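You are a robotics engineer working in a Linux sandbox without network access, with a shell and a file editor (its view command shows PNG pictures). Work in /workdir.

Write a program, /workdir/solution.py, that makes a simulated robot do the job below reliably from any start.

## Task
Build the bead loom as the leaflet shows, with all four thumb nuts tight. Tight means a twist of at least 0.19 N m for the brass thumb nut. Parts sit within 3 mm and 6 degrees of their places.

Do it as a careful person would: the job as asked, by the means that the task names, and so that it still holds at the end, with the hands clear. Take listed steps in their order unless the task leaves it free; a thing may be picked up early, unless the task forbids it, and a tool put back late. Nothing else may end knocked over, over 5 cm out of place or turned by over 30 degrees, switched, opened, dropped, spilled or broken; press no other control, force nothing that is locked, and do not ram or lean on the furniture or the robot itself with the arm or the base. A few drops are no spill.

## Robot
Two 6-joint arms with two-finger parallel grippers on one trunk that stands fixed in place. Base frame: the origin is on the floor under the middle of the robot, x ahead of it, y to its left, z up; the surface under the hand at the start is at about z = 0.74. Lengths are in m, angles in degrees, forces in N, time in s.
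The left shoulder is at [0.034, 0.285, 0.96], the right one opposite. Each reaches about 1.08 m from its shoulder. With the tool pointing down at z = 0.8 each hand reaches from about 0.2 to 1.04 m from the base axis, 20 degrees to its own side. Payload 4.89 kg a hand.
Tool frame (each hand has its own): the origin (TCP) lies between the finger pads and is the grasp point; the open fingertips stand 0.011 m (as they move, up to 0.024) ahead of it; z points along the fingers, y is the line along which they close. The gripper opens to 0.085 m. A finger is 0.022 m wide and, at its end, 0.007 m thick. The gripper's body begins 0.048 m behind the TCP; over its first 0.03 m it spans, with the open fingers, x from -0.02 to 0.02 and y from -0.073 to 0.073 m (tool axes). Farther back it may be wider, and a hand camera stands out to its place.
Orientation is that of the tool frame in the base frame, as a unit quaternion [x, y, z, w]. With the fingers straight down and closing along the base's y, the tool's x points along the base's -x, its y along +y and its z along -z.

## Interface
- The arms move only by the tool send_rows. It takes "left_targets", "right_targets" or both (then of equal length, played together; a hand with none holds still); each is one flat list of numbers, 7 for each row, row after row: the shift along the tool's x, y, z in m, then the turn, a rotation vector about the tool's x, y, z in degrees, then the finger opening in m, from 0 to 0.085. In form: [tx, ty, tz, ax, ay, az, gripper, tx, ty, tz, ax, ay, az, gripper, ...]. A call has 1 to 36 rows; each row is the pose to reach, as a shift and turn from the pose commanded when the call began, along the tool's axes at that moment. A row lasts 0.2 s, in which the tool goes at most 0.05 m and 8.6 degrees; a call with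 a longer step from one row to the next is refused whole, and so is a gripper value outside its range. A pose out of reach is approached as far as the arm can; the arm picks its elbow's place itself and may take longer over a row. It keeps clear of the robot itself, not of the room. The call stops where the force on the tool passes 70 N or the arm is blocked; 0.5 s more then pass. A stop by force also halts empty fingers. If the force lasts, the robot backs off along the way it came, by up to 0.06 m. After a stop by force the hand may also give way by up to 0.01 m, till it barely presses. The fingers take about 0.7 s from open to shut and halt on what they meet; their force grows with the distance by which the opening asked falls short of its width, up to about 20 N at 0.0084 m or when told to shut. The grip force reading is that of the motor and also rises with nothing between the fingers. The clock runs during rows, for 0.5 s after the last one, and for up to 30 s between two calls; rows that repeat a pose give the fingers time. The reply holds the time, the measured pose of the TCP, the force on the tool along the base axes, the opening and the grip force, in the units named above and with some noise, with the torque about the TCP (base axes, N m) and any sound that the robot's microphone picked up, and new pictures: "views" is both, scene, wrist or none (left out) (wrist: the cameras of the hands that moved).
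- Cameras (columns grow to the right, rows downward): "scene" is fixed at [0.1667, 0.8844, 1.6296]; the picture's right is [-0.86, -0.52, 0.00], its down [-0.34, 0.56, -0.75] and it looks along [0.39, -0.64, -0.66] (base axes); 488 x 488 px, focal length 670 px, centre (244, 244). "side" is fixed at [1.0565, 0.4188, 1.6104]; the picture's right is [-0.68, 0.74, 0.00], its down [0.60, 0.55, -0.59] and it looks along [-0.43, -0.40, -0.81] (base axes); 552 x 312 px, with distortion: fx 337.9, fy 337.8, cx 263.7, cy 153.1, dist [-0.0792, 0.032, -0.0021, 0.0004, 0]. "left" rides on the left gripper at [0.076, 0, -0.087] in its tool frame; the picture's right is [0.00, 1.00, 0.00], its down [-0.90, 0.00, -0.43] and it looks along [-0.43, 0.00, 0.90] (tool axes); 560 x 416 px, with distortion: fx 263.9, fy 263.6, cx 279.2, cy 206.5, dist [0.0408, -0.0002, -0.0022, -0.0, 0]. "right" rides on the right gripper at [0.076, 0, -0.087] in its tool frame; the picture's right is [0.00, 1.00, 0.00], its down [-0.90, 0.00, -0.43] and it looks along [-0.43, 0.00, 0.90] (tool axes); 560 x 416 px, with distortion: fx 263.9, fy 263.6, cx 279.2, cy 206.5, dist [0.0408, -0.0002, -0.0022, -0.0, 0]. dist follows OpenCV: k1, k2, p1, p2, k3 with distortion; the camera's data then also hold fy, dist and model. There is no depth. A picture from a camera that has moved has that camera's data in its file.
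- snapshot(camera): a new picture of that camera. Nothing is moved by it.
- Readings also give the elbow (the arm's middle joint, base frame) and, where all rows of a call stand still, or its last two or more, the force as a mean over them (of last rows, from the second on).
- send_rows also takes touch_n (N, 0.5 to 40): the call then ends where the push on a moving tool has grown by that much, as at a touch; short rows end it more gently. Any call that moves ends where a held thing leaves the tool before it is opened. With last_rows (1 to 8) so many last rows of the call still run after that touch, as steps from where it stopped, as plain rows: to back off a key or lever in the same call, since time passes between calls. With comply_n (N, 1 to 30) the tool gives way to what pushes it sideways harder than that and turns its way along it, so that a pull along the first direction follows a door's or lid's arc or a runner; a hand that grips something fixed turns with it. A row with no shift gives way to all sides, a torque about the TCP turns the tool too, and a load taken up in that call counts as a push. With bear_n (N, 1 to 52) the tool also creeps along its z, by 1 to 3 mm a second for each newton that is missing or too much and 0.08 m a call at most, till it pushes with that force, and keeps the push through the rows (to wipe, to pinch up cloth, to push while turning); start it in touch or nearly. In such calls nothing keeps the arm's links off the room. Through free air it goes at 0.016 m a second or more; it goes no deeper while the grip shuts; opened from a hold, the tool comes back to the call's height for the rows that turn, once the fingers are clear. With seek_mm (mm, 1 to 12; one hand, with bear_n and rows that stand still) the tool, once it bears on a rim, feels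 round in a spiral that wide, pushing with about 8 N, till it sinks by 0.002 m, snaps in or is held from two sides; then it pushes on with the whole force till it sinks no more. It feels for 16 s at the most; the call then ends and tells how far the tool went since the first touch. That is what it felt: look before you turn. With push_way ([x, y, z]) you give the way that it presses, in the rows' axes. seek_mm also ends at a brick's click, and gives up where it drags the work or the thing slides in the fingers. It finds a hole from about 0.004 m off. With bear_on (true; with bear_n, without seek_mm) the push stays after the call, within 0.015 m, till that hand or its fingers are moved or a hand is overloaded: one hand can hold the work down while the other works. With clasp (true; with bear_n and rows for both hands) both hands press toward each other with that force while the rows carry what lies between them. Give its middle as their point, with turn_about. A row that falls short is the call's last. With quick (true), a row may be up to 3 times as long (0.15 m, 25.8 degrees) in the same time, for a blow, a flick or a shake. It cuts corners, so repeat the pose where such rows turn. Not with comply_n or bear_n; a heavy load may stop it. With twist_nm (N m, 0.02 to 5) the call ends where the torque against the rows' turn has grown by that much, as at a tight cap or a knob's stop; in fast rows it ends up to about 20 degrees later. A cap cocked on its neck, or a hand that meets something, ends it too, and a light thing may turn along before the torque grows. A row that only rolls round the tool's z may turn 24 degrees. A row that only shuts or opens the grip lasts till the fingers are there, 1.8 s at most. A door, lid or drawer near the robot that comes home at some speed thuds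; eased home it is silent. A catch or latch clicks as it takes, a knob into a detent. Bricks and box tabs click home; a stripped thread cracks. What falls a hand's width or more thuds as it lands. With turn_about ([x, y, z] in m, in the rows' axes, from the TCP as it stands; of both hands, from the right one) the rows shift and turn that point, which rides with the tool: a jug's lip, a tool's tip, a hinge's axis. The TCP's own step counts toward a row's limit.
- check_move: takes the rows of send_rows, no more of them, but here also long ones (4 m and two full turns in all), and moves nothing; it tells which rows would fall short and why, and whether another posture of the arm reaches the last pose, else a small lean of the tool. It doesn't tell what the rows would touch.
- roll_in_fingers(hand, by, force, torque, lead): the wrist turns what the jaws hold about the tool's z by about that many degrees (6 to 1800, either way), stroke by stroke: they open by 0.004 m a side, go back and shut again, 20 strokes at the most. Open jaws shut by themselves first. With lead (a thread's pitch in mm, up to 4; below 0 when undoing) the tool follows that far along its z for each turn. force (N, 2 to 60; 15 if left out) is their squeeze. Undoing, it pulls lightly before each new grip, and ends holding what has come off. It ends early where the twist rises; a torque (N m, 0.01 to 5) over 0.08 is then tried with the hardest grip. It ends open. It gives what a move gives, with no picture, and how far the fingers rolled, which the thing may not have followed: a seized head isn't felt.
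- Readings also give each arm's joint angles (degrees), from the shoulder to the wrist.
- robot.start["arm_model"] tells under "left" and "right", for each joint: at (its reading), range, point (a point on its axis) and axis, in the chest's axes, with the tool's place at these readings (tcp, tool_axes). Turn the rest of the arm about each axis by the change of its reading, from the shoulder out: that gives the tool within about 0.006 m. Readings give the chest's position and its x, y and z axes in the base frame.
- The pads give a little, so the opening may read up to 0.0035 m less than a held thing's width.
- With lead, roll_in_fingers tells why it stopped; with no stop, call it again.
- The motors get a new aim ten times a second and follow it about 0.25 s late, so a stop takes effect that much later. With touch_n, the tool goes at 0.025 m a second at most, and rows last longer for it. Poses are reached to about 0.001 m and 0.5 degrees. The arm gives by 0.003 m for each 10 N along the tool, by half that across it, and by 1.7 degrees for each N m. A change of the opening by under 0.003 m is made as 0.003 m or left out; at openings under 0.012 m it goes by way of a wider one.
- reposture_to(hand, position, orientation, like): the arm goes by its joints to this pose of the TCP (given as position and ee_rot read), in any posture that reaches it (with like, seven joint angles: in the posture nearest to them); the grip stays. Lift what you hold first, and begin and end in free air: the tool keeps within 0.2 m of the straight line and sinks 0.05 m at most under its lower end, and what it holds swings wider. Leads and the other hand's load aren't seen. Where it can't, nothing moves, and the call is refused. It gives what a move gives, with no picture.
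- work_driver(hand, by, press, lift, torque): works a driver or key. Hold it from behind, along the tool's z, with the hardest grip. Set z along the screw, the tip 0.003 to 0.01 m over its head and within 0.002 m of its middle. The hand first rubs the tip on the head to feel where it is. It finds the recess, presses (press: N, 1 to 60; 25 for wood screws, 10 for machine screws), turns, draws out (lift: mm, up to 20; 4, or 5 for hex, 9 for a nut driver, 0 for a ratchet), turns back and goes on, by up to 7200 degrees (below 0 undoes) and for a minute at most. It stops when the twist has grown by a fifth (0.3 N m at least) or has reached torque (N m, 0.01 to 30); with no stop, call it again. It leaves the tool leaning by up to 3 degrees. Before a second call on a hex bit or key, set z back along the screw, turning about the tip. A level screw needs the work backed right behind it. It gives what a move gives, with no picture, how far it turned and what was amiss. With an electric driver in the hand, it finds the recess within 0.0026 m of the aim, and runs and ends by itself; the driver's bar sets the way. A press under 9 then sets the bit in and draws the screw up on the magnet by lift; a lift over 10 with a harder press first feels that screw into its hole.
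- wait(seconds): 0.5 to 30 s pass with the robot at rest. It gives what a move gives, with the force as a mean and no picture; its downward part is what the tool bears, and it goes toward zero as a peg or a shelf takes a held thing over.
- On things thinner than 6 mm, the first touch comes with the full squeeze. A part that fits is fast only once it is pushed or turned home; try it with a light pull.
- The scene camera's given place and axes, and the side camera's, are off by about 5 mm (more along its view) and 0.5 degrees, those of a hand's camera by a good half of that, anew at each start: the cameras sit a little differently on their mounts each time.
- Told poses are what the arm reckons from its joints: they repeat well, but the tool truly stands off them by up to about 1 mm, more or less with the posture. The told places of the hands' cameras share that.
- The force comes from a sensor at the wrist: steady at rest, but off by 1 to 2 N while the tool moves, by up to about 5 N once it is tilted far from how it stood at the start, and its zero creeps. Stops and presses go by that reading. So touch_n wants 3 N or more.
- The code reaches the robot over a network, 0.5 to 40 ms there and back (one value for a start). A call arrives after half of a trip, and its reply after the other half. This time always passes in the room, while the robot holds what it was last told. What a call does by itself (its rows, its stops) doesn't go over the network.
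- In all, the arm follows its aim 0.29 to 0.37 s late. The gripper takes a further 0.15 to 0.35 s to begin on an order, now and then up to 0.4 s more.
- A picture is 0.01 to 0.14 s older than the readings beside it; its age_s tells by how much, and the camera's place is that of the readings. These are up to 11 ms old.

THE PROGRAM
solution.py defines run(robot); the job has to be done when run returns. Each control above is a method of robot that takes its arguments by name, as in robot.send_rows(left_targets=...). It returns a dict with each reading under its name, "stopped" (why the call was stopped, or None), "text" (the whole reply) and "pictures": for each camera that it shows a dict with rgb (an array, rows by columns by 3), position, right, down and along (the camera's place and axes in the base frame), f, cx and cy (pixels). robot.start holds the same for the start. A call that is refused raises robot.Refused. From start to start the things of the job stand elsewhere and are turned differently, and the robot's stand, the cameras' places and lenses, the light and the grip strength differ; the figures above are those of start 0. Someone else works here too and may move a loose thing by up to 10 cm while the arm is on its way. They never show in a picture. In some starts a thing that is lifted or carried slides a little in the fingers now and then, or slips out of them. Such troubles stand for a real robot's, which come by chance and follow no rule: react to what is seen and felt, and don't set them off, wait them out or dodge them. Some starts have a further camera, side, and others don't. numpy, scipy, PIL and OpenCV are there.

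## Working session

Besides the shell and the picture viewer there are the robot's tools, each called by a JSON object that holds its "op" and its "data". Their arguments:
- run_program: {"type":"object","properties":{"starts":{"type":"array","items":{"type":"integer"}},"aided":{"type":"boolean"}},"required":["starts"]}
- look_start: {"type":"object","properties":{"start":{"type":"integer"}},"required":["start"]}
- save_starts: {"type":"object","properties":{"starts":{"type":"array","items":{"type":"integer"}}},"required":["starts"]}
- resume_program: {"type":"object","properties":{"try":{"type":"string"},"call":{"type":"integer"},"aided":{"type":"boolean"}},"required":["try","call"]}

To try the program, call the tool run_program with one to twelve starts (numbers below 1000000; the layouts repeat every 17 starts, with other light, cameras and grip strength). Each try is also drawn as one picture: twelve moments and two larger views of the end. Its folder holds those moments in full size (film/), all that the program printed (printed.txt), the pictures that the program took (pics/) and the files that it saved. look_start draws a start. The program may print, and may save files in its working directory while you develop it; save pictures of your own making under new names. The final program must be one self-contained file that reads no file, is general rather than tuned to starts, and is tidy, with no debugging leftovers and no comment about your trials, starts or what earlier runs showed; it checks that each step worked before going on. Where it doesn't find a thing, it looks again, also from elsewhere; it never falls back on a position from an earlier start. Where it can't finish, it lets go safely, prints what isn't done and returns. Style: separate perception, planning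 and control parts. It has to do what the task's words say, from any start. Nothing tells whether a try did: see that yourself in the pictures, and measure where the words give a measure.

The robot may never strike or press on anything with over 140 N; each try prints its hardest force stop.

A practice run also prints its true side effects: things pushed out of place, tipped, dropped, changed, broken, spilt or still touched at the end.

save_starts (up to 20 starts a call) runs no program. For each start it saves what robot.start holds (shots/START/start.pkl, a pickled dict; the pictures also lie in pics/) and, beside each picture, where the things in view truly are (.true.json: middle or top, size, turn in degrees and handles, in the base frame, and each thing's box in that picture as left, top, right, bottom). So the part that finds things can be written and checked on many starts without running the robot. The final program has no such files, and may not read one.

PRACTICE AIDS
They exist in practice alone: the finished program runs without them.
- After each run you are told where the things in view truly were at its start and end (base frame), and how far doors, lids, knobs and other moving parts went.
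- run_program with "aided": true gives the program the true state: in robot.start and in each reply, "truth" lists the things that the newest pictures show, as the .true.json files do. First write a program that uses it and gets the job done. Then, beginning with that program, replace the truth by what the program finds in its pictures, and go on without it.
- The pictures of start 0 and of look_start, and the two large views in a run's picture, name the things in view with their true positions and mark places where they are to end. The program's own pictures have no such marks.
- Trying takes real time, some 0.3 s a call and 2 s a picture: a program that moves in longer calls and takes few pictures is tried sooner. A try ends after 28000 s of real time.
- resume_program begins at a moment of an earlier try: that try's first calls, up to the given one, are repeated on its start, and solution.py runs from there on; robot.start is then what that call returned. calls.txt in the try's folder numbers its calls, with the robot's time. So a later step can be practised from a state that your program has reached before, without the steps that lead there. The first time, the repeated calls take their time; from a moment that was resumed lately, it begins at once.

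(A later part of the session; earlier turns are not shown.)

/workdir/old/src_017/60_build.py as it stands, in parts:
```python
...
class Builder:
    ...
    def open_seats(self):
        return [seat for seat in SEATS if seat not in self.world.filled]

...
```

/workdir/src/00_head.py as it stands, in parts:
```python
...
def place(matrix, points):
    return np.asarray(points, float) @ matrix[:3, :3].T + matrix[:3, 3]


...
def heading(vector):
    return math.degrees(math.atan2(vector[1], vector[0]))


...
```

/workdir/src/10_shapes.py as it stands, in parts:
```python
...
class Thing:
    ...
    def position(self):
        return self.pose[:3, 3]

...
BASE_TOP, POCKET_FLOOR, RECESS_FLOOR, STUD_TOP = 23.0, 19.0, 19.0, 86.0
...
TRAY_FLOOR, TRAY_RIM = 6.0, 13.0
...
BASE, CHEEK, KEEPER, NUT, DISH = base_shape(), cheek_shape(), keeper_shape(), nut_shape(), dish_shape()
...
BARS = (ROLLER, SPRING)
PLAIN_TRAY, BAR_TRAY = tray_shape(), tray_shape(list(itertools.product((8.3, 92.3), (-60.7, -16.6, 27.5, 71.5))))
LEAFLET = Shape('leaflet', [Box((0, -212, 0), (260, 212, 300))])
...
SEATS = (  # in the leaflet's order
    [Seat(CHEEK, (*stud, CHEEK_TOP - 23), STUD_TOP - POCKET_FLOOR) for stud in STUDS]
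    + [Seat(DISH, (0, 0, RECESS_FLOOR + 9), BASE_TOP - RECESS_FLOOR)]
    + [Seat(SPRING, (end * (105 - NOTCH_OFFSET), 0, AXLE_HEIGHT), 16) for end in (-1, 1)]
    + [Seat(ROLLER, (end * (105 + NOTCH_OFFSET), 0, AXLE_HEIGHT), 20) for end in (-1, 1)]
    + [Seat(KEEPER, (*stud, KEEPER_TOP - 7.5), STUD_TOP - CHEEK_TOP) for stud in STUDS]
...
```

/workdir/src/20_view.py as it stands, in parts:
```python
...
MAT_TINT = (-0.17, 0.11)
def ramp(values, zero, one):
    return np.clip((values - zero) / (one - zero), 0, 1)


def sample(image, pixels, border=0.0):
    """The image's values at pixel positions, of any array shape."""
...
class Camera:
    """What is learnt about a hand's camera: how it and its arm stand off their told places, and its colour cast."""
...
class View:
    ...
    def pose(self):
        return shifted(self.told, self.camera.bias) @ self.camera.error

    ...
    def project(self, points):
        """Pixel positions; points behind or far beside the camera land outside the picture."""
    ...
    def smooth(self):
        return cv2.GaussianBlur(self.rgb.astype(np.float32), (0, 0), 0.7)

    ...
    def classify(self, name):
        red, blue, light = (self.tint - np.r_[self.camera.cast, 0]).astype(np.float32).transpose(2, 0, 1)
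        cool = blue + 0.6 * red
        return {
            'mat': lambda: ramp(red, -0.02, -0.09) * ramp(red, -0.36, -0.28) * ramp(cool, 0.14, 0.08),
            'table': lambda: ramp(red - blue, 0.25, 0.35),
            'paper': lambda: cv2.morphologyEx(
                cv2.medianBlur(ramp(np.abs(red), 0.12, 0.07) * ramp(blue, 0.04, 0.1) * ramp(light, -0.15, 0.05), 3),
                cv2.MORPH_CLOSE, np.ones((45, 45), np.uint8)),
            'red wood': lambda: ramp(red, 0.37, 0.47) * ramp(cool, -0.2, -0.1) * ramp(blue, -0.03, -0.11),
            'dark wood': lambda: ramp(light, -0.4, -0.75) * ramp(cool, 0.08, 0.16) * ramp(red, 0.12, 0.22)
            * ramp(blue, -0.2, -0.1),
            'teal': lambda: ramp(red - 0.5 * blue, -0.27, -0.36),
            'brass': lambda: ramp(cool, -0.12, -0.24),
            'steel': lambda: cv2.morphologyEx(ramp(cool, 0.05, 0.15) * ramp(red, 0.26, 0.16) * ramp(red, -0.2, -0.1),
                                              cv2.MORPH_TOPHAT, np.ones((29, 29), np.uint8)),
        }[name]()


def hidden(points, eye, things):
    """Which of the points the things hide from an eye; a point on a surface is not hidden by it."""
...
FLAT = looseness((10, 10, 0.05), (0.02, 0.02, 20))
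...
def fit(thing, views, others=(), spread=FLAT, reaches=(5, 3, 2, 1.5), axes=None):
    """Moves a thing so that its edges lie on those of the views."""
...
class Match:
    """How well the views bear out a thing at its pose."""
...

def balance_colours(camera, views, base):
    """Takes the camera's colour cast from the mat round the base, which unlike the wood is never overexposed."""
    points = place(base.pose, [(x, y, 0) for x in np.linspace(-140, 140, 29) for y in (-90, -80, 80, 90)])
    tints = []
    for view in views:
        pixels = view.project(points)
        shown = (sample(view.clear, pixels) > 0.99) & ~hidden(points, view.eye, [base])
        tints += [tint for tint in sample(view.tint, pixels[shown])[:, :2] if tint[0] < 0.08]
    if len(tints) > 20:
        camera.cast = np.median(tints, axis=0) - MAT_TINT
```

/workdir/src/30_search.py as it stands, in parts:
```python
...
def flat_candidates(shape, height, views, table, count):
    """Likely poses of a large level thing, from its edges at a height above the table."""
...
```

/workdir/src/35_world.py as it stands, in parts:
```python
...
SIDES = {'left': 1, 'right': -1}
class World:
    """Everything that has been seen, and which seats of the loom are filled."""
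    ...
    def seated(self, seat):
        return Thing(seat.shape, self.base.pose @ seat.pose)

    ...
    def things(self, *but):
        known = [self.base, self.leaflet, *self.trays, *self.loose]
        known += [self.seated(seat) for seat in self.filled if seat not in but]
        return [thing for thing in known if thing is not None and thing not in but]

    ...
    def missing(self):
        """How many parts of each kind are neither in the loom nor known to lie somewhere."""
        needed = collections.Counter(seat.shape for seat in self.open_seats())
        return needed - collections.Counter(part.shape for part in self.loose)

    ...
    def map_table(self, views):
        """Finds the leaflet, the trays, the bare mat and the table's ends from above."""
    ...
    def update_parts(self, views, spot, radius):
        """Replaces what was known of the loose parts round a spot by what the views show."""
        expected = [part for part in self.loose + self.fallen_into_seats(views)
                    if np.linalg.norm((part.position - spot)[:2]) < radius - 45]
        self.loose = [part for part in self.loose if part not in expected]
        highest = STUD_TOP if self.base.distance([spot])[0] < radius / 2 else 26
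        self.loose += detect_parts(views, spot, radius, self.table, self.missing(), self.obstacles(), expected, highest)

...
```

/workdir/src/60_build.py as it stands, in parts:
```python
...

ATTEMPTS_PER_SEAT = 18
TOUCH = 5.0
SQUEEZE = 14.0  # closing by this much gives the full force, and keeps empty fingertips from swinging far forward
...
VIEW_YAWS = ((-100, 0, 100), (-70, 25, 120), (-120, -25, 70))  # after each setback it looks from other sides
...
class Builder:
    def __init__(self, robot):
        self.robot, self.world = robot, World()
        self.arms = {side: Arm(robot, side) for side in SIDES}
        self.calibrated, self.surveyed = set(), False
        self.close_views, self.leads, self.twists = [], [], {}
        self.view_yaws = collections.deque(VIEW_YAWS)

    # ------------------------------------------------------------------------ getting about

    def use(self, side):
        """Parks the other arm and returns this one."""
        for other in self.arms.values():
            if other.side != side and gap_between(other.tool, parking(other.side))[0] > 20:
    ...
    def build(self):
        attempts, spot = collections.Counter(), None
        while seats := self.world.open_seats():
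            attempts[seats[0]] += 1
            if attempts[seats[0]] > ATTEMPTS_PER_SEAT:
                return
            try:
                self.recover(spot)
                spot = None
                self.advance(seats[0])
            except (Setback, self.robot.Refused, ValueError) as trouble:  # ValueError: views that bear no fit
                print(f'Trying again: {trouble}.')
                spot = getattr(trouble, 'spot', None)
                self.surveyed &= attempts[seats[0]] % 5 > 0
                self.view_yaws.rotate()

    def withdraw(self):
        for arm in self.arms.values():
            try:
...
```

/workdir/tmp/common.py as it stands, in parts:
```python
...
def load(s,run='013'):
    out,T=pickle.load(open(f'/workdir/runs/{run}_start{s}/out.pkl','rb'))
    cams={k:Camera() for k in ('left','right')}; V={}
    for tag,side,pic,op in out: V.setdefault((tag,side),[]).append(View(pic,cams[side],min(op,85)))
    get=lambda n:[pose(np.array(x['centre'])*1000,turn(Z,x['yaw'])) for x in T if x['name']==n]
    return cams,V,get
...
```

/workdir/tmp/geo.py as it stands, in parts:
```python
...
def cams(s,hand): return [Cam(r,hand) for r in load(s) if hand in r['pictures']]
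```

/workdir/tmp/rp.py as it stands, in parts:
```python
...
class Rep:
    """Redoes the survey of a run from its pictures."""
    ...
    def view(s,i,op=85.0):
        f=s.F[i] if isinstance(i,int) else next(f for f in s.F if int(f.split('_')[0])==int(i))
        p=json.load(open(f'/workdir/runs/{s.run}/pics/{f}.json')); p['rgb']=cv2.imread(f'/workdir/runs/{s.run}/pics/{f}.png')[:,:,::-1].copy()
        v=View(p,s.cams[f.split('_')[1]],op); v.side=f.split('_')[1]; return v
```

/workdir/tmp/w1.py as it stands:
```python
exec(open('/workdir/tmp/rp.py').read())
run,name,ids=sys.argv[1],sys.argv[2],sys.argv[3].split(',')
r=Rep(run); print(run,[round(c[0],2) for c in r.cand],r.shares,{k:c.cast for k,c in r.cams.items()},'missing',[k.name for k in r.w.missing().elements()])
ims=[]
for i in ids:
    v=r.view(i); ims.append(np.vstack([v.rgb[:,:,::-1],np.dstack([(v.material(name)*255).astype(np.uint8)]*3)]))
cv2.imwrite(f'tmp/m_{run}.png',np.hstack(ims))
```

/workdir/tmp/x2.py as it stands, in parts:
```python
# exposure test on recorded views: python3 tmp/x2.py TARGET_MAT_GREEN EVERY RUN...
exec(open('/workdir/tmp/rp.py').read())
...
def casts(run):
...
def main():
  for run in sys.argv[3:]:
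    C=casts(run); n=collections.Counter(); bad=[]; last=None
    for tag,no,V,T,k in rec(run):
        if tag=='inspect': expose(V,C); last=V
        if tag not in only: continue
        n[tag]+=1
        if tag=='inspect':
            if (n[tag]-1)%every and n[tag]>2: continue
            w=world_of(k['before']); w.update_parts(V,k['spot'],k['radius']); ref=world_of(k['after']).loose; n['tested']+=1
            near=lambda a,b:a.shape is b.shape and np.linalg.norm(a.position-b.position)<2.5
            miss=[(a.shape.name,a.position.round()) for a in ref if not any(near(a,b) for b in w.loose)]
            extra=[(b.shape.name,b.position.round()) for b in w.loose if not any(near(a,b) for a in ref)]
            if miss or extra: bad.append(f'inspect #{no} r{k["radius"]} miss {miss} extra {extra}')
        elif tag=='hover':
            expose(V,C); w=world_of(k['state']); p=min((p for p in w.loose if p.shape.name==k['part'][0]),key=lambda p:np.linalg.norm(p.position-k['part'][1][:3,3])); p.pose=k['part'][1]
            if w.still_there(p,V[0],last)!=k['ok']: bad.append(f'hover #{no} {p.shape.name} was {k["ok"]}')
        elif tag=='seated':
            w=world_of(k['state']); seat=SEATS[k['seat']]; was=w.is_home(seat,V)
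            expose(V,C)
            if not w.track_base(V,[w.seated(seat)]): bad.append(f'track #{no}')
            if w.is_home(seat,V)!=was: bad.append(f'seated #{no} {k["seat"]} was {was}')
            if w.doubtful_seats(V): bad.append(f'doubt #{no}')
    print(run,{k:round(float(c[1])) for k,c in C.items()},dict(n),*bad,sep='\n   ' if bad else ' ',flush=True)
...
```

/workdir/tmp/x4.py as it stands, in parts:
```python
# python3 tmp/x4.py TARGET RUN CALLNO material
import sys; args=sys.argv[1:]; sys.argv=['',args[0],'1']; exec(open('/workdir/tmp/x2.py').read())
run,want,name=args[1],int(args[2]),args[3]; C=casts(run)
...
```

```bash
cd /workdir && export OMP_NUM_THREADS=1; cat > tmp/x5.py <<'E'
exec(open('/workdir/tmp/rp.py').read())
r=Rep('026_start37',False); w=r.w; print(w.base.position,heading(w.base.pose[:3,0]))
pickle.dump((w.base.pose,w.table,[(t.shape is BAR_TRAY,t.pose) for t in w.trays],w.leaflet.pose,{k:(c.error,c.bias,c.cast) for k,c in r.cams.items()}),open('tmp/s37.pkl','wb'))
ids='243 247 250 251 252 291 294 297 300 303 304 308'.split()
ims=[r.view(i).rgb[:,:,::-1] for i in ids]
cv2.imwrite('tmp/m.png',np.vstack([np.hstack(ims[i:i+4]) for i in (0,4,8)]))
E
python3 tmp/x5.py
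```

```text
[ 762.33 -137.59  739.08] 92.11724664995283
```

View /workdir/tmp/m.png

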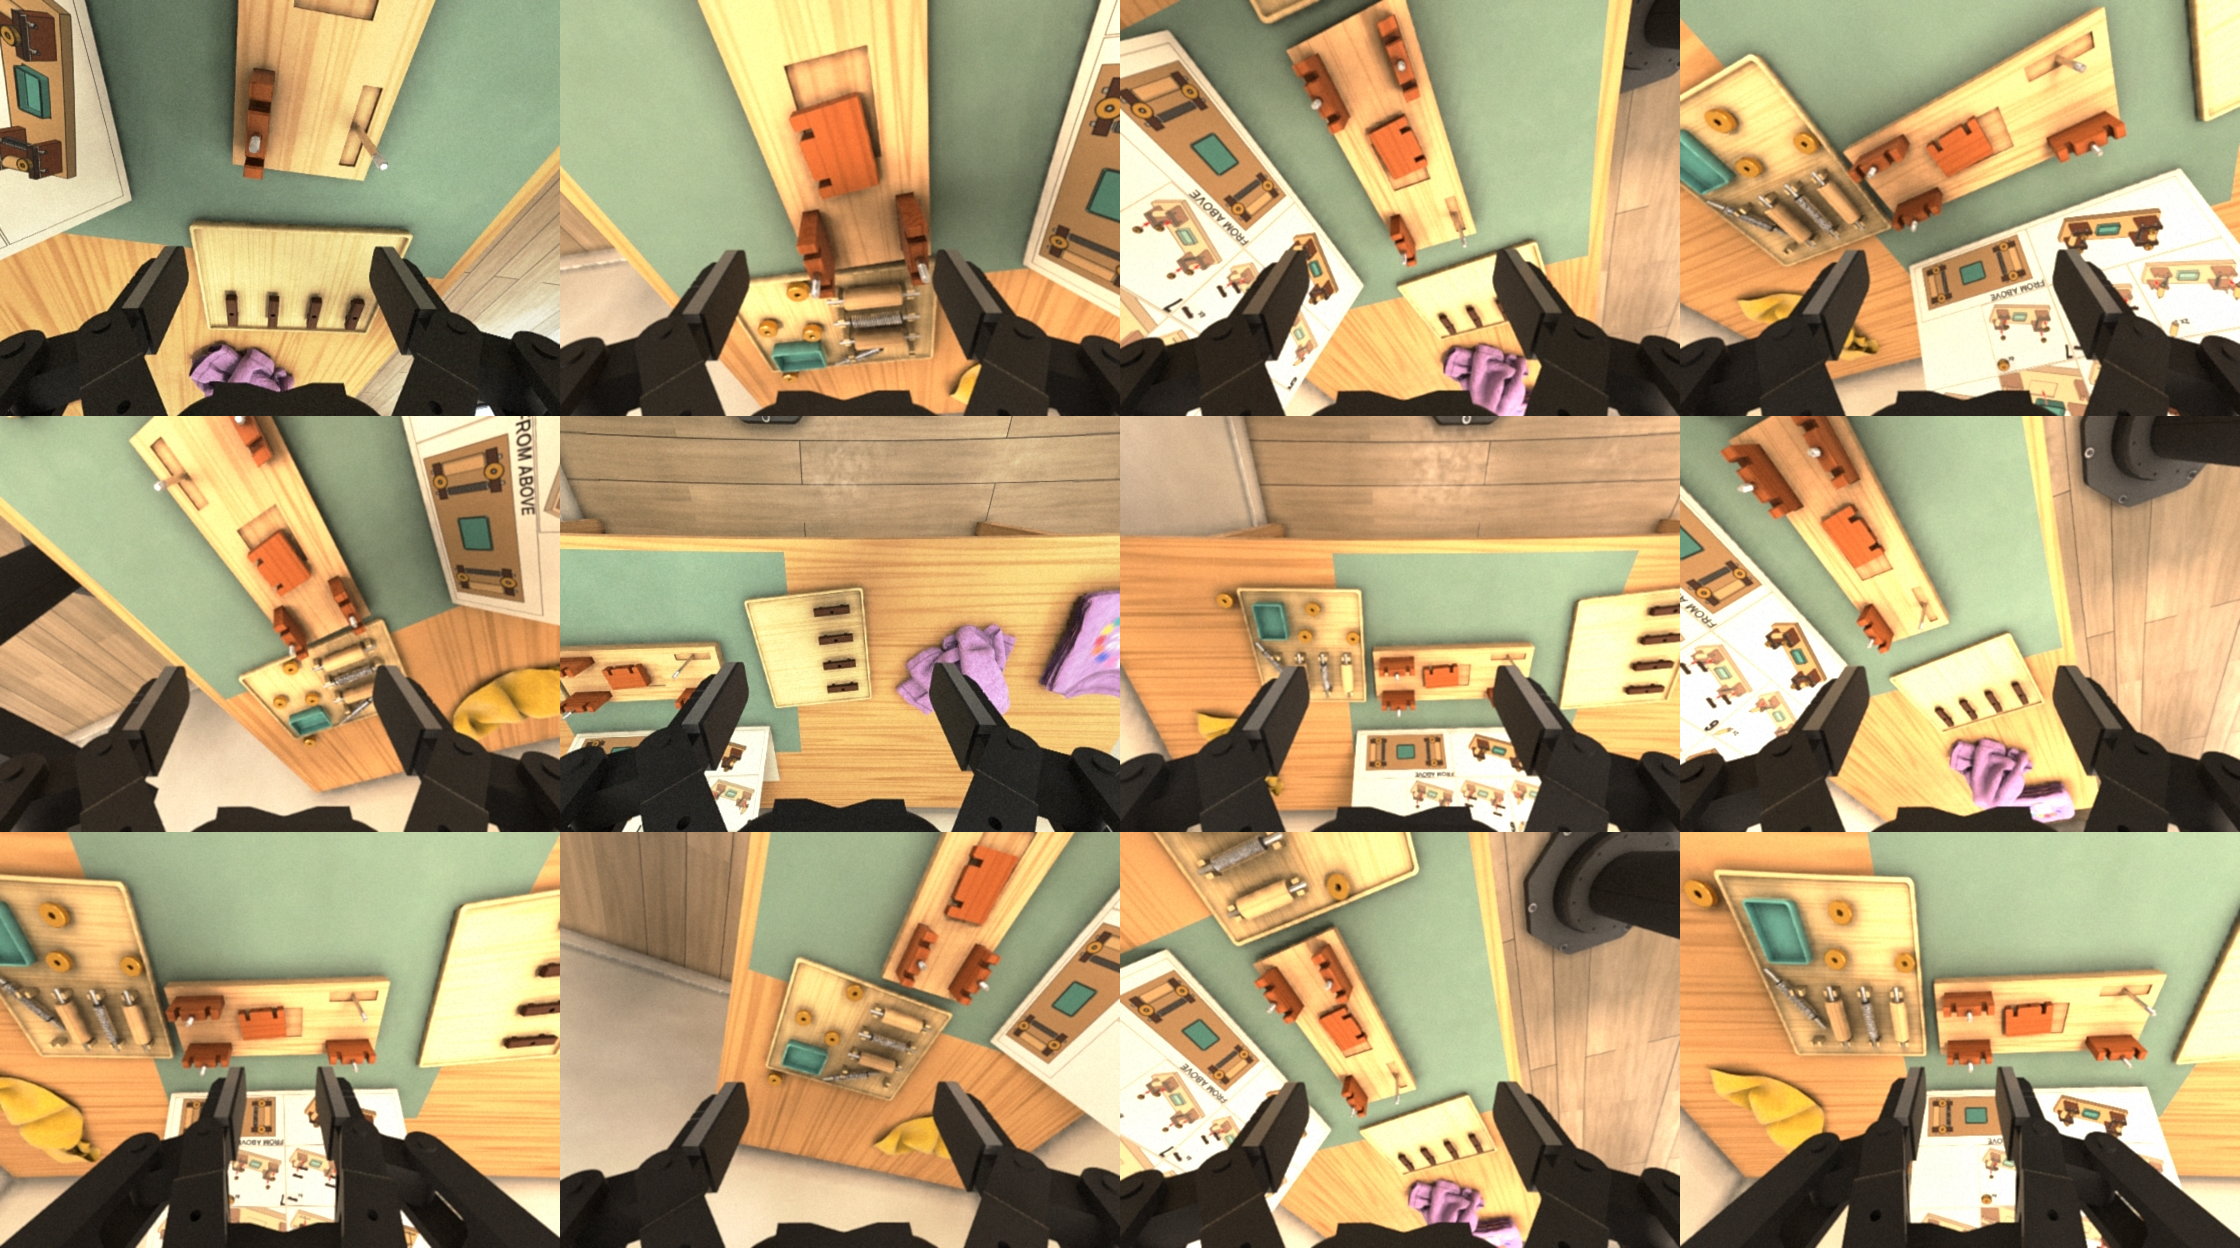

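```bash
cd /workdir && export OMP_NUM_THREADS=1; cat > tmp/x5.py <<'E'
exec(open('/workdir/tmp/rp.py').read())
def mk():
    b,table,trays,leaf,cams=pickle.load(open('tmp/s37.pkl','rb'))
    r=Rep.__new__(Rep); r.run='026_start37'; r.F=[f[:-5] for f in sorted(os.listdir(f'/workdir/runs/{r.run}/pics')) if f.endswith('.json') and not f.startswith('000')]
    r.cams={k:Camera() for k in SIDES}
    for k,c in r.cams.items(): c.error,c.bias,c.cast=cams[k]
    w=r.w=World(); w.base=Thing(BASE,b); w.table=table; w.trays=[Thing(BAR_TRAY if t else PLAIN_TRAY,p) for t,p in trays]; w.leaflet=Thing(LEAFLET,leaf)
    w.filled=[s for s in SEATS[:4] if not (w.seated(s).position[0]<760 and w.seated(s).position[1]>-137)]
    return r,w
if __name__=='__main__':
    r,w=mk(); print([w.seated(s).position for s in w.filled])
    over=[r.view(i) for i in '291 292 294 295'.split()]
    C=flat_candidates(BASE,BASE_TOP,over,w.table,3); print([(round(s,2),t.position,heading(t.pose[:3,0])) for s,t in C])
    V=[r.view('296'),r.view('297'),r.view('300',35)]
    for nm,p in (('cand',C[0][1].pose),('old',w.base.pose)):
        w2=mk()[1]; w2.base=Thing(BASE,p.copy()); m=fit(w2.base,V,w2.things(w2.base),FLAT,(9,6,3,2,1.5)); print(nm,m.share,w2.base.position,heading(w2.base.pose[:3,0]))
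    for ids,rad in (('247 248 249',120),('250 251 252',210),('254 255 256',120)):
        r,w=mk(); V=[r.view(i) for i in ids.split()]; w.update_parts(V,np.r_[w.base.position[:2],755],rad); print(ids,[(p.shape.name,p.position,round(p.tilt),round(Match(p,V,w.things(p)).share,2)) for p in w.loose])
E
python3 tmp/x5.py
```

```text
[array([ 806.18, -241.04,  781.08]), array([ 726.23, -244.  ,  781.08]), array([798.42, -31.18, 781.08])]
[(np.float64(0.77), array([ 760.  , -136.  ,  739.08]), 92.5), (np.float64(0.57), array([ 768.  , -256.  ,  739.08]), 92.5), (np.float64(0.56), array([ 760.  , -352.  ,  739.08]), 95.0)]
cand 0.8077173798151833 [ 761.71 -137.61  739.07] 92.01929636253357
old 0.8214931049860051 [ 761.71 -137.68  739.07] 92.02911913405853
247 248 249 [('cheek', array([ 759.01, -158.67,  769.07]), 90, np.float64(0.85))]
250 251 252 [('cheek', array([ 758.74, -158.69,  769.05]), 90, np.float64(0.8)), ('roller', array([ 763.77, -342.24,  761.05]), 0, np.float64(0.65)), ('nut', array([ 681.47, -325.5 ,  752.05]), 0, np.float64(0.8))]
254 255 256 [('cheek', array([ 758.92, -158.72,  769.08]), 90, np.float64(0.78))]
```

```bash
cd /workdir && export OMP_NUM_THREADS=1; for s in 34 35 36 37 38 39 40 41 42 43; do echo $s $(tail -1 runs/026_start$s/calls.txt) $(ls runs/026_start$s/pics | wc -l); done; cat src/50_arm.py; cat > tmp/x6.py <<'E'
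__name__='x'; exec(open('/workdir/tmp/x5.py').read())
for cast in (None,(-0.08,-0.34)):
    r,w=mk()
    if cast: r.cams['right'].cast=np.array(cast)
    over=[r.view(i) for i in '291 292 294 295'.split()]; w.map_table(over); print(cast,w.leaflet.position,[t.position for t in w.trays])
    V=[r.view('296'),r.view('297'),r.view('300',35)]; print(fit(w.base,V,w.things(w.base),FLAT,(9,6,3,2,1.5)).share)
E
python3 tmp/x6.py
```

```text
34 689 1731.7 s send_rows 412
35 674 1615.7 s send_rows 360
36 738 1764.5 s send_rows 392
37 713 2386.4 s send_rows 860
38 705 1764.9 s send_rows 384
39 752 1855.5 s send_rows 416
40 803 2413.2 s send_rows 550
41 697 1678.2 s send_rows 370
42 868 6354.3 s send_rows 1432
43 741 1800.9 s send_rows 418


# ============================================================================ control: one arm

ROWS_PER_CALL = 36
AIM_GRAIN = looseness(0.35, 0.16)


class Setback(Exception):
    """A step did not work. `spot` is where to look afterwards."""

    def __init__(self, reason, spot=None):
        super().__init__(reason)
        self.spot = spot


class Arm:
    """Moves one hand by poses in the base frame and keeps its latest readings.

    Rows count from the commanded pose, which is not told and which the arm only follows in steps of
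    a millimetre and half a degree. So `aim` estimates it, from what was asked and what was reached.
    """

    def __init__(self, robot, side):
        self.robot, self.side, self.camera = robot, side, Camera()
        self.offset = np.zeros(3)
        self.asked_opening = FULLY_OPEN
        self.grasp = self.load = self.load_as_seen = None
        self.take_in(robot.start)

    @property
    def slipped(self):
        return self.load is not None and abs(self.opening - self.grasp.width) > 4

    def shift_frame(self, shift):
        """Corrects all told places of this arm by a shift."""
        self.camera.bias, self.offset = self.camera.bias + shift, self.offset + shift
        self.tool, self.aim = shifted(self.tool, shift), shifted(self.aim, shift)

    def take_in(self, reply, asked=None):
        told = pose(1000 * np.array(reply[self.side + '_position']),
                    Rotation.from_quat(reply[self.side + '_ee_rot']).as_matrix())
        self.opening = 1000 * reply[self.side + '_grip_width']
        self.twist, self.stopped = reply[self.side + '_ft_torque'][2], reply['stopped']
        picture = (reply.get('pictures') or {}).get(self.side)
        self.view = None if picture is None else View(picture, self.camera, min(self.opening, FULLY_OPEN))
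        if self.view:
            self.offset = self.view.tool[:3, 3] - told[:3, 3]
        self.tool = self.view.tool if self.view else shifted(told, self.offset)
        self.follow_aim(None if self.stopped else asked)

    def follow_aim(self, asked):
        if asked is not None:
            miss = pose_twist(inverse(asked) @ self.tool)
            doubt = self.doubt + (0.3 * AIM_GRAIN) ** 2
            doubt[:3] += doubt[3] * gap_between(self.aim, asked)[0] ** 2
            if (miss ** 2 < 12 * (doubt + AIM_GRAIN ** 2)).all():
                gain = doubt / (doubt + AIM_GRAIN ** 2)
                self.aim, self.doubt = asked @ twist_pose(gain * miss), (1 - gain) * doubt
                return
        self.aim, self.doubt = self.tool, AIM_GRAIN ** 2

    def send(self, poses, opening=None, look=False, **options):
        if opening is not None:
            self.asked_opening = float(np.clip(opening, 0, FULLY_OPEN))
        rows = []
        for twist in (pose_twist(inverse(self.aim) @ goal) for goal in poses):
            rows += [*(twist[:3] / 1000).tolist(), *np.degrees(twist[3:]).tolist(), self.asked_opening / 1000]
        if look:
            options['views'] = 'wrist'
        self.take_in(self.robot.send_rows(**{self.side + '_targets': rows}, **options), poses[-1])

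    def move(self, *goals, step=ROW_SHIFT, turn_step=ROW_TURN, rest=0, look=False, **options):
        """Goes through the goals on straight lines. Returns False where something stopped it."""
        poses = [tool for start, end in zip((self.aim, *goals), goals) for tool in path(start, end, step, turn_step)]
        poses += [goals[-1]] * rest
        while poses:
            count = sum(1 for _ in itertools.takewhile(lambda tool: abs(yaw_of(tool) - yaw_of(self.aim)) < 170,
                                                       poses[:ROWS_PER_CALL]))
            self.send(poses[:count], look=look and count == len(poses), **options)
            if self.slipped:
                raise Setback(f'the {self.load.shape.name} slipped', self.tool[:3, 3])
            poses = [] if self.stopped else poses[count:]
        return not self.stopped

    def roll(self, degrees, rate, lead=0.0, rest=0, **options):
        """Turns the hand about its own z by so much a row, and advances it by a lead for each whole turn."""
        for part in [degrees / 2] * 2 if abs(degrees) > 170 else [degrees]:
            angles = np.linspace(0, part, 1 + max(1, math.ceil(abs(part) / rate)))[1:]
            poses = [self.aim @ pose(lead * angle / 360 * Z, turn(Z, angle)) for angle in angles]
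            self.send(poses + poses[-1:] * rest, **options)
            if self.stopped:
                return False
        return True

    def grip(self, opening, look=False):
        self.send([self.aim] * 3, opening, look=look)
None [ 920.   -130.    739.08] [array([ 712.  , -412.  ,  739.08]), array([720.  , 188.  , 739.08])]
0.8214931049860051
(-0.08, -0.34) [ 530.   -150.    739.08] [array([ 712.  , -412.  ,  739.08]), array([720.  , 188.  , 739.08])]
0.0
```

```bash
cd /workdir && export OMP_NUM_THREADS=1; python3 - <<'E'
s=open('src/20_view.py').read()
i=s.index('def balance_colours')
s=s[:i]+'''def balance_colours(camera, views, base):
    """Takes the camera's colour cast from the mat, the least red thing beside the base; wood may be overexposed."""
    points = place(base.pose, [(x, y, 0) for x in np.linspace(-140, 140, 29) for y in (-90, -80, 80, 90)])
    tints = np.zeros((0, 2))
    for view in views:
        pixels = view.project(points)
        shown = (sample(view.clear, pixels) > 0.99) & ~hidden(points, view.eye, [base])
        tints = np.vstack([tints, sample(view.tint, pixels[shown])[:, :2]])
    camera.cast = np.median(tints[tints[:, 0] < np.percentile(tints[:, 0], 25) + 0.08], axis=0) - MAT_TINT
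'''
s=s.replace("""        cool = blue + 0.6 * red
""","""        cool = blue + 0.6 * red
        bleached = ramp(self.smooth[..., 1], 238, 248) * ramp(self.smooth[..., 2], 248, 238)
""")
s=s.replace("""            'steel': lambda: cv2.morphologyEx(ramp(cool, 0.05, 0.15) * ramp(red, 0.26, 0.16) * ramp(red, -0.2, -0.1),
                                              cv2.MORPH_TOPHAT, np.ones((29, 29), np.uint8)),
""","""            'steel': lambda: cv2.morphologyEx(
                ramp(cool, 0.05, 0.15) * ramp(red, 0.26, 0.16) * ramp(red, -0.2, -0.1) * (1 - bleached),
                cv2.MORPH_TOPHAT, np.ones((29, 29), np.uint8)),
""")
open('src/20_view.py','w').write(s)
s=open('src/50_arm.py').read()
s=s.replace("""        self.opening = 1000 * reply[self.side + '_grip_width']
""","""        self.time, self.opening = reply['time_s'], 1000 * reply[self.side + '_grip_width']
""")
open('src/50_arm.py','w').write(s)
s=open('src/60_build.py').read()
s=s.replace("ATTEMPTS_PER_SEAT = 18\n","ATTEMPTS_PER_SEAT, SECONDS_PER_SEAT = 18, 1800\n")
s=s.replace("""        attempts, spot = collections.Counter(), None
        while seats := self.world.open_seats():
            attempts[seats[0]] += 1
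            if attempts[seats[0]] > ATTEMPTS_PER_SEAT:
                return
""","""        attempts, seconds, spot = collections.Counter(), collections.Counter(), None
        while seats := self.world.open_seats():
            attempts[seats[0]] += 1
            if attempts[seats[0]] > ATTEMPTS_PER_SEAT or seconds[seats[0]] > SECONDS_PER_SEAT:
                return
            began = self.time
""")
s=s.replace("""                self.view_yaws.rotate()

""","""                self.view_yaws.rotate()
            seconds[seats[0]] += self.time - began

""")
s=s.replace("""        self.view_yaws = collections.deque(VIEW_YAWS)

""","""        self.view_yaws = collections.deque(VIEW_YAWS)

    @property
    def time(self):
        return max(arm.time for arm in self.arms.values())

""")
open('src/60_build.py','w').write(s)
s=open('tmp/x2.py').read()
s=s.replace("near=lambda a,b:a.shape is b.shape and np.linalg.norm(a.position-b.position)<2.5","near=lambda a,b:a.shape is b.shape and np.linalg.norm(a.position-b.position)<2.5 and (a.shape in BARS or abs(a.tilt-b.tilt)<20)")
s=s.replace("a.position.round())","a.position.round().tolist(),round(a.tilt))").replace("b.position.round())","b.position.round().tolist(),round(b.tilt))")
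open('tmp/x2.py','w').write(s)
E
python3 -c "
import pickle; d=pickle.load(open('/workdir/shots/0/start.pkl','rb')); print(d['time_s'])"
rm tmp/cast_*; diff -r old/src_026 src; python3 tmp/w1.py 026_start42 steel 28,30,31
```

```text
0.0
diff -r old/src_026/20_view.py src/20_view.py
4a5
> MAT_TINT = (-0.17, 0.11)
126a128
>         bleached = ramp(self.smooth[..., 1], 238, 248) * ramp(self.smooth[..., 2], 248, 238)
138,139c140,142
<             'steel': lambda: cv2.morphologyEx(ramp(cool, 0.05, 0.15) * ramp(red, 0.26, 0.16) * ramp(red, -0.2, -0.1),
<                                               cv2.MORPH_TOPHAT, np.ones((29, 29), np.uint8)),
---
>             'steel': lambda: cv2.morphologyEx(
>                 ramp(cool, 0.05, 0.15) * ramp(red, 0.26, 0.16) * ramp(red, -0.2, -0.1) * (1 - bleached),
>                 cv2.MORPH_TOPHAT, np.ones((29, 29), np.uint8)),
319,332c322,329
<     """Takes the camera's colour cast from the base's wood and the mat round it."""
<     along = np.linspace(-140, 140, 29)
<     tints = []
<     for across, z in (((-20, -10, 0, 10, 20), BASE_TOP), ((-90, -80, 80, 90), 0)):
<         points = place(base.pose, [(x, y, z) for x in along for y in across])
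<         found = []
<         for view in views:
<             pixels = view.project(points)
<             shown = (sample(view.clear, pixels) > 0.99) & ~hidden(points, view.eye, [base])
<             found.append(sample(view.tint, pixels[shown])[:, :2])
<         tints.append(np.median(np.vstack(found), axis=0))
<     wood, mat = tints
<     camera.cast = (wood + mat) / 2 if wood[0] - mat[0] > 0.18 else wood - (0.16, -0.11)
< 
---
>     """Takes the camera's colour cast from the mat, the least red thing beside the base; wood may be overexposed."""
>     points = place(base.pose, [(x, y, 0) for x in np.linspace(-140, 140, 29) for y in (-90, -80, 80, 90)])
>     tints = np.zeros((0, 2))
>     for view in views:
>         pixels = view.project(points)
>         shown = (sample(view.clear, pixels) > 0.99) & ~hidden(points, view.eye, [base])
>         tints = np.vstack([tints, sample(view.tint, pixels[shown])[:, :2]])
>     camera.cast = np.median(tints[tints[:, 0] < np.percentile(tints[:, 0], 25) + 0.08], axis=0) - MAT_TINT
diff -r old/src_026/50_arm.py src/50_arm.py
43c43
<         self.opening = 1000 * reply[self.side + '_grip_width']
---
>         self.time, self.opening = reply['time_s'], 1000 * reply[self.side + '_grip_width']
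diff -r old/src_026/60_build.py src/60_build.py
5c5
< ATTEMPTS_PER_SEAT = 18
---
> ATTEMPTS_PER_SEAT, SECONDS_PER_SEAT = 18, 1800
23a24,27
>     @property
>     def time(self):
>         return max(arm.time for arm in self.arms.values())
> 
380c384
<         attempts, spot = collections.Counter(), None
---
>         attempts, seconds, spot = collections.Counter(), collections.Counter(), None
383c387
<             if attempts[seats[0]] > ATTEMPTS_PER_SEAT:
---
>             if attempts[seats[0]] > ATTEMPTS_PER_SEAT or seconds[seats[0]] > SECONDS_PER_SEAT:
384a389
>             began = self.time
393a399
>             seconds[seats[0]] += self.time - began
026_start42 [np.float64(0.87), np.float64(0.61), np.float64(0.59)] [np.float64(0.9374819728601721), np.float64(0.9439004781956245)] {'left': array([ 0.05, -0.28]), 'right': array([ 0.04, -0.28])} missing []
```

View /workdir/tmp/m_026_start42.png

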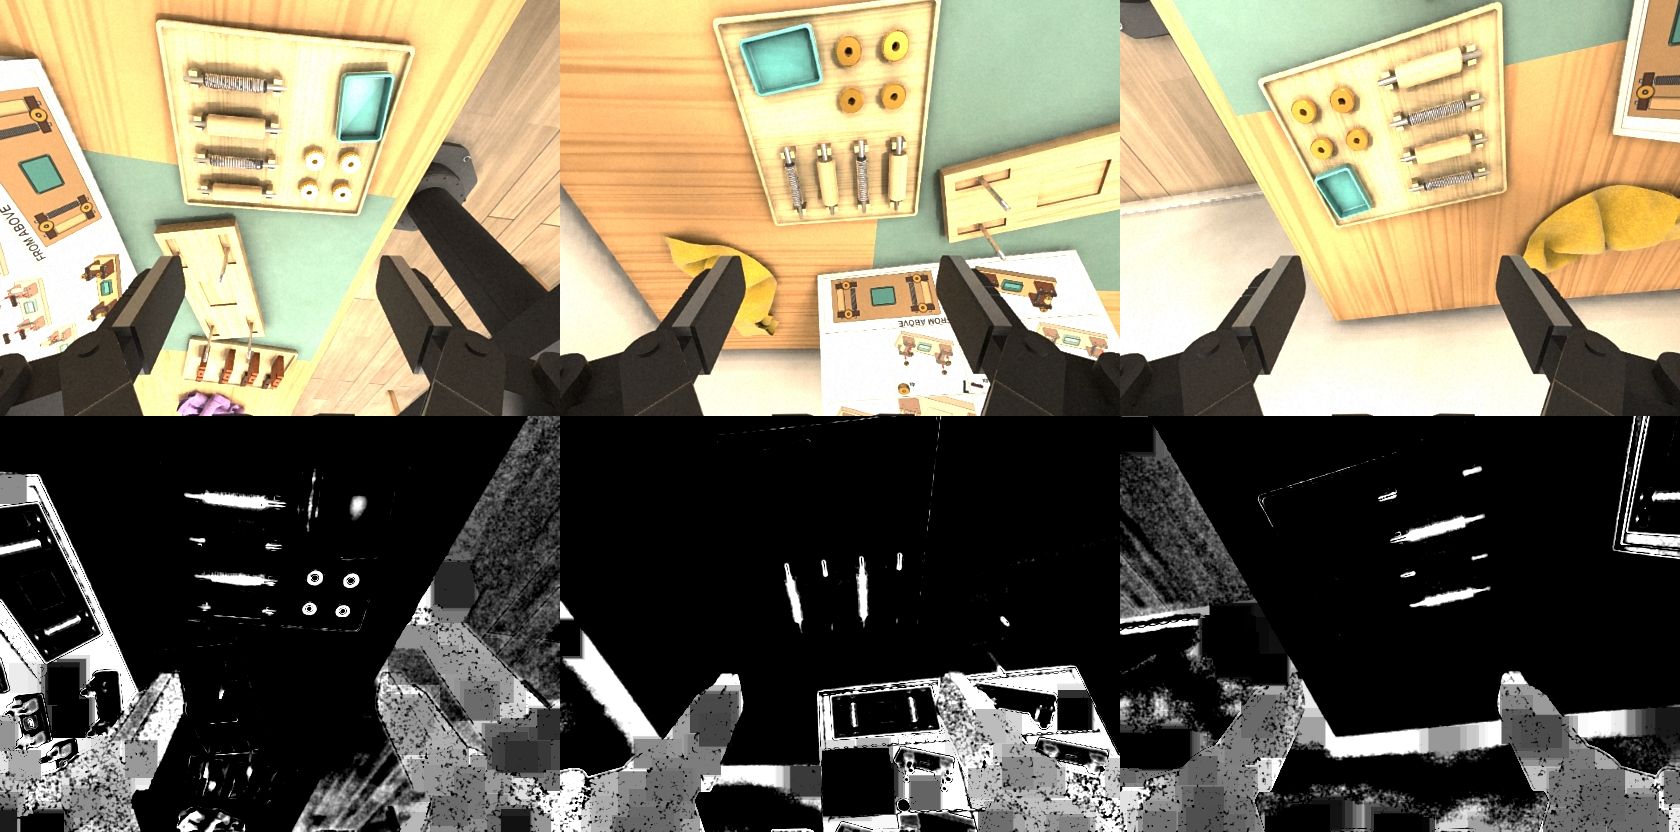

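```bash
cd /workdir && export OMP_NUM_THREADS=1; cat > tmp/x7.py <<'E'
# survey under simulated exposure: TARGET RUN...
import sys; args=sys.argv[1:]; sys.argv=['',args[0],'1']; exec(open('/workdir/tmp/x2.py').read())
old=Rep.view
for run in args[1:]:
    Rep.view=old; C=casts(run)
    def view(s,i,op=85.0):
        v=old(s,i,op); v.rgb=np.clip(v.rgb*(target/C[v.side][1])+.5,0,254).astype(np.uint8); return v
    Rep.view=view
    try:
        r=Rep(run); w=r.w
        print(run,[round(float(c[0]),2) for c in r.cand],np.round(r.shares,2),'dcast',*[c.cast-(C[k][0]-MAT_TINT) for k,c in r.cams.items()],'leaf',w.leaflet and w.leaflet.position[:2],'trays',[t.shape is BAR_TRAY for t in w.trays],[round(float(s),2) for s,_ in flat_candidates(PLAIN_TRAY,TRAY_RIM,r.over,w.table,3)],'mat',len(w.mat),'ends',*w.table_ends.values(),'missing',[k.name for k in w.missing().elements()],[(p.shape.name,round(p.tilt)) for p in w.loose if p.tilt>45 and p.shape not in BARS],flush=True)
    except Exception as e: print(run,'ERR',repr(e))
E
(timeout 570 python3 tmp/x7.py 195 019_start{17,18,19,20,23,24,26,27,30,32} > tmp/o1.txt 2>&1 &  timeout 570 python3 tmp/x7.py 195 026_start{34,35,36,37,38,39,40,41,42,43} > tmp/o2.txt 2>&1; wait); cat tmp/o1.txt tmp/o2.txt
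```

```text
019_start17 [0.84, 0.57, 0.57] [0.92 0.93] dcast [-0. -0.] [-0. -0.] leaf [900. -40.] trays [False, True] [0.92, 0.9, 0.78] mat 198 ends 755.0 680.0 missing [] [('dish', 180)]
019_start18 [0.85, 0.67, 0.64] [0.91 0.95] dcast [-0. -0.] [-0. -0.] leaf [ 770. -200.] trays [False, True] [0.98, 0.92, 0.63] mat 490 ends 700.0 725.0 missing ['cheek'] [('dish', 180)]
019_start19 [0.78, 0.57, 0.57] [0.87 0.92] dcast [-0. -0.] [-0. -0.] leaf [ 920. -180.] trays [True, False] [0.91, 0.91, 0.67] mat 285 ends 715.0 725.0 missing ['cheek'] []
019_start20 [0.74, 0.55, 0.55] [0.84 0.86] dcast [ 0. -0.] [-0. -0.] leaf [ 920. -130.] trays [True, False] [0.89, 0.83, 0.67] mat 327 ends 660.0 775.0 missing ['roller'] []
019_start23 [0.84, 0.63, 0.63] [0.9  0.94] dcast [-0. -0.] [-0. -0.] leaf [850. -60.] trays [False, True] [0.96, 0.87, 0.67] mat 139 ends 710.0 725.0 missing [] []
019_start24 [0.83, 0.62, 0.62] [0.93 0.95] dcast [-0.   -0.01] [-0. -0.] leaf [ 910. -130.] trays [True, False] [0.96, 0.95, 0.72] mat 388 ends 710.0 725.0 missing ['cheek'] []
019_start26 [0.85, 0.66, 0.65] [0.96 0.88] dcast [-0. -0.] [-0. -0.] leaf [760. -90.] trays [False, True] [0.97, 0.97, 0.6] mat 240 ends 700.0 725.0 missing [] []
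019_start27 [0.84, 0.64, 0.64] [0.88 0.95] dcast [-0. -0.] [-0. -0.] leaf [740. -60.] trays [False, True] [0.98, 0.96, 0.78] mat 326 ends 500.0 625.0 missing [] []
019_start30 [0.86, 0.59, 0.56] [0.9  0.84] dcast [-0. -0.] [-0. -0.] leaf None trays [False, True] [0.9, 0.86, 0.66] mat 60 ends 710.0 725.0 missing [] [('dish', 180), ('nut', 180)]
019_start32 [0.87, 0.64, 0.62] [0.89 0.93] dcast [-0. -0.] [-0. -0.] leaf [ 820. -180.] trays [False, True] [0.96, 0.94, 0.7] mat 333 ends 710.0 725.0 missing [] [('dish', 180)]
026_start34 [0.8, 0.58, 0.58] [0.93 0.9 ] dcast [-0. -0.] [-0. -0.] leaf [900. -40.] trays [False, True] [0.95, 0.94, 0.76] mat 157 ends 750.0 675.0 missing ['cheek'] []
026_start35 [0.86, 0.7, 0.68] [0.92 0.9 ] dcast [-0. -0.] [-0. -0.] leaf [ 770. -200.] trays [False, True] [0.97, 0.93, 0.66] mat 221 ends 500.0 725.0 missing ['cheek'] [('dish', 180)]
026_start36 [0.82, 0.6, 0.56] [0.81 0.93] dcast [-0. -0.] [-0. -0.] leaf [ 920. -180.] trays [True, False] [0.9, 0.89, 0.69] mat 319 ends 710.0 725.0 missing [] []
026_start37 [0.78, 0.56, 0.56] [0.91 0.89] dcast [0. 0.] [-0. -0.] leaf [ 920. -120.] trays [True, False] [0.92, 0.88, 0.67] mat 138 ends 660.0 775.0 missing ['cheek'] [('dish', 180)]
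026_start38 [0.85, 0.63, 0.61] [0.92 0.92] dcast [-0. -0.] [-0. -0.] leaf [ 970. -130.] trays [False, True] [0.91, 0.82, 0.78] mat 245 ends 755.0 675.0 missing [] []
026_start39 [0.78, 0.62, 0.6] [0.93 0.94] dcast [-0. -0.] [-0. -0.] leaf [860. -50.] trays [False, True] [0.97, 0.93, 0.83] mat 409 ends 500.0 625.0 missing [] [('dish', 180)]
026_start40 [0.84, 0.65, 0.62] [0.93 0.92] dcast [-0. -0.] [-0. -0.] leaf [840. -70.] trays [False, True] [0.95, 0.84, 0.61] mat 691 ends 710.0 725.0 missing ['cheek'] []
026_start41 [0.79, 0.6, 0.6] [0.88 0.94] dcast [-0. -0.] [-0. -0.] leaf None trays [True, False] [0.96, 0.93, 0.72] mat 118 ends 710.0 725.0 missing [] [('dish', 180)]
026_start42 [0.87, 0.58, 0.58] [0.93 0.94] dcast [ 0. -0.] [-0. -0.] leaf [ 930. -240.] trays [True, False] [0.96, 0.92, 0.58] mat 267 ends 665.0 775.0 missing [] []
026_start43 [0.84, 0.63, 0.63] [0.96 0.95] dcast [-0. -0.] [-0. -0.] leaf [760. -90.] trays [True, False] [0.99, 0.97, 0.59] mat 367 ends 705.0 720.0 missing ['cheek'] []
```

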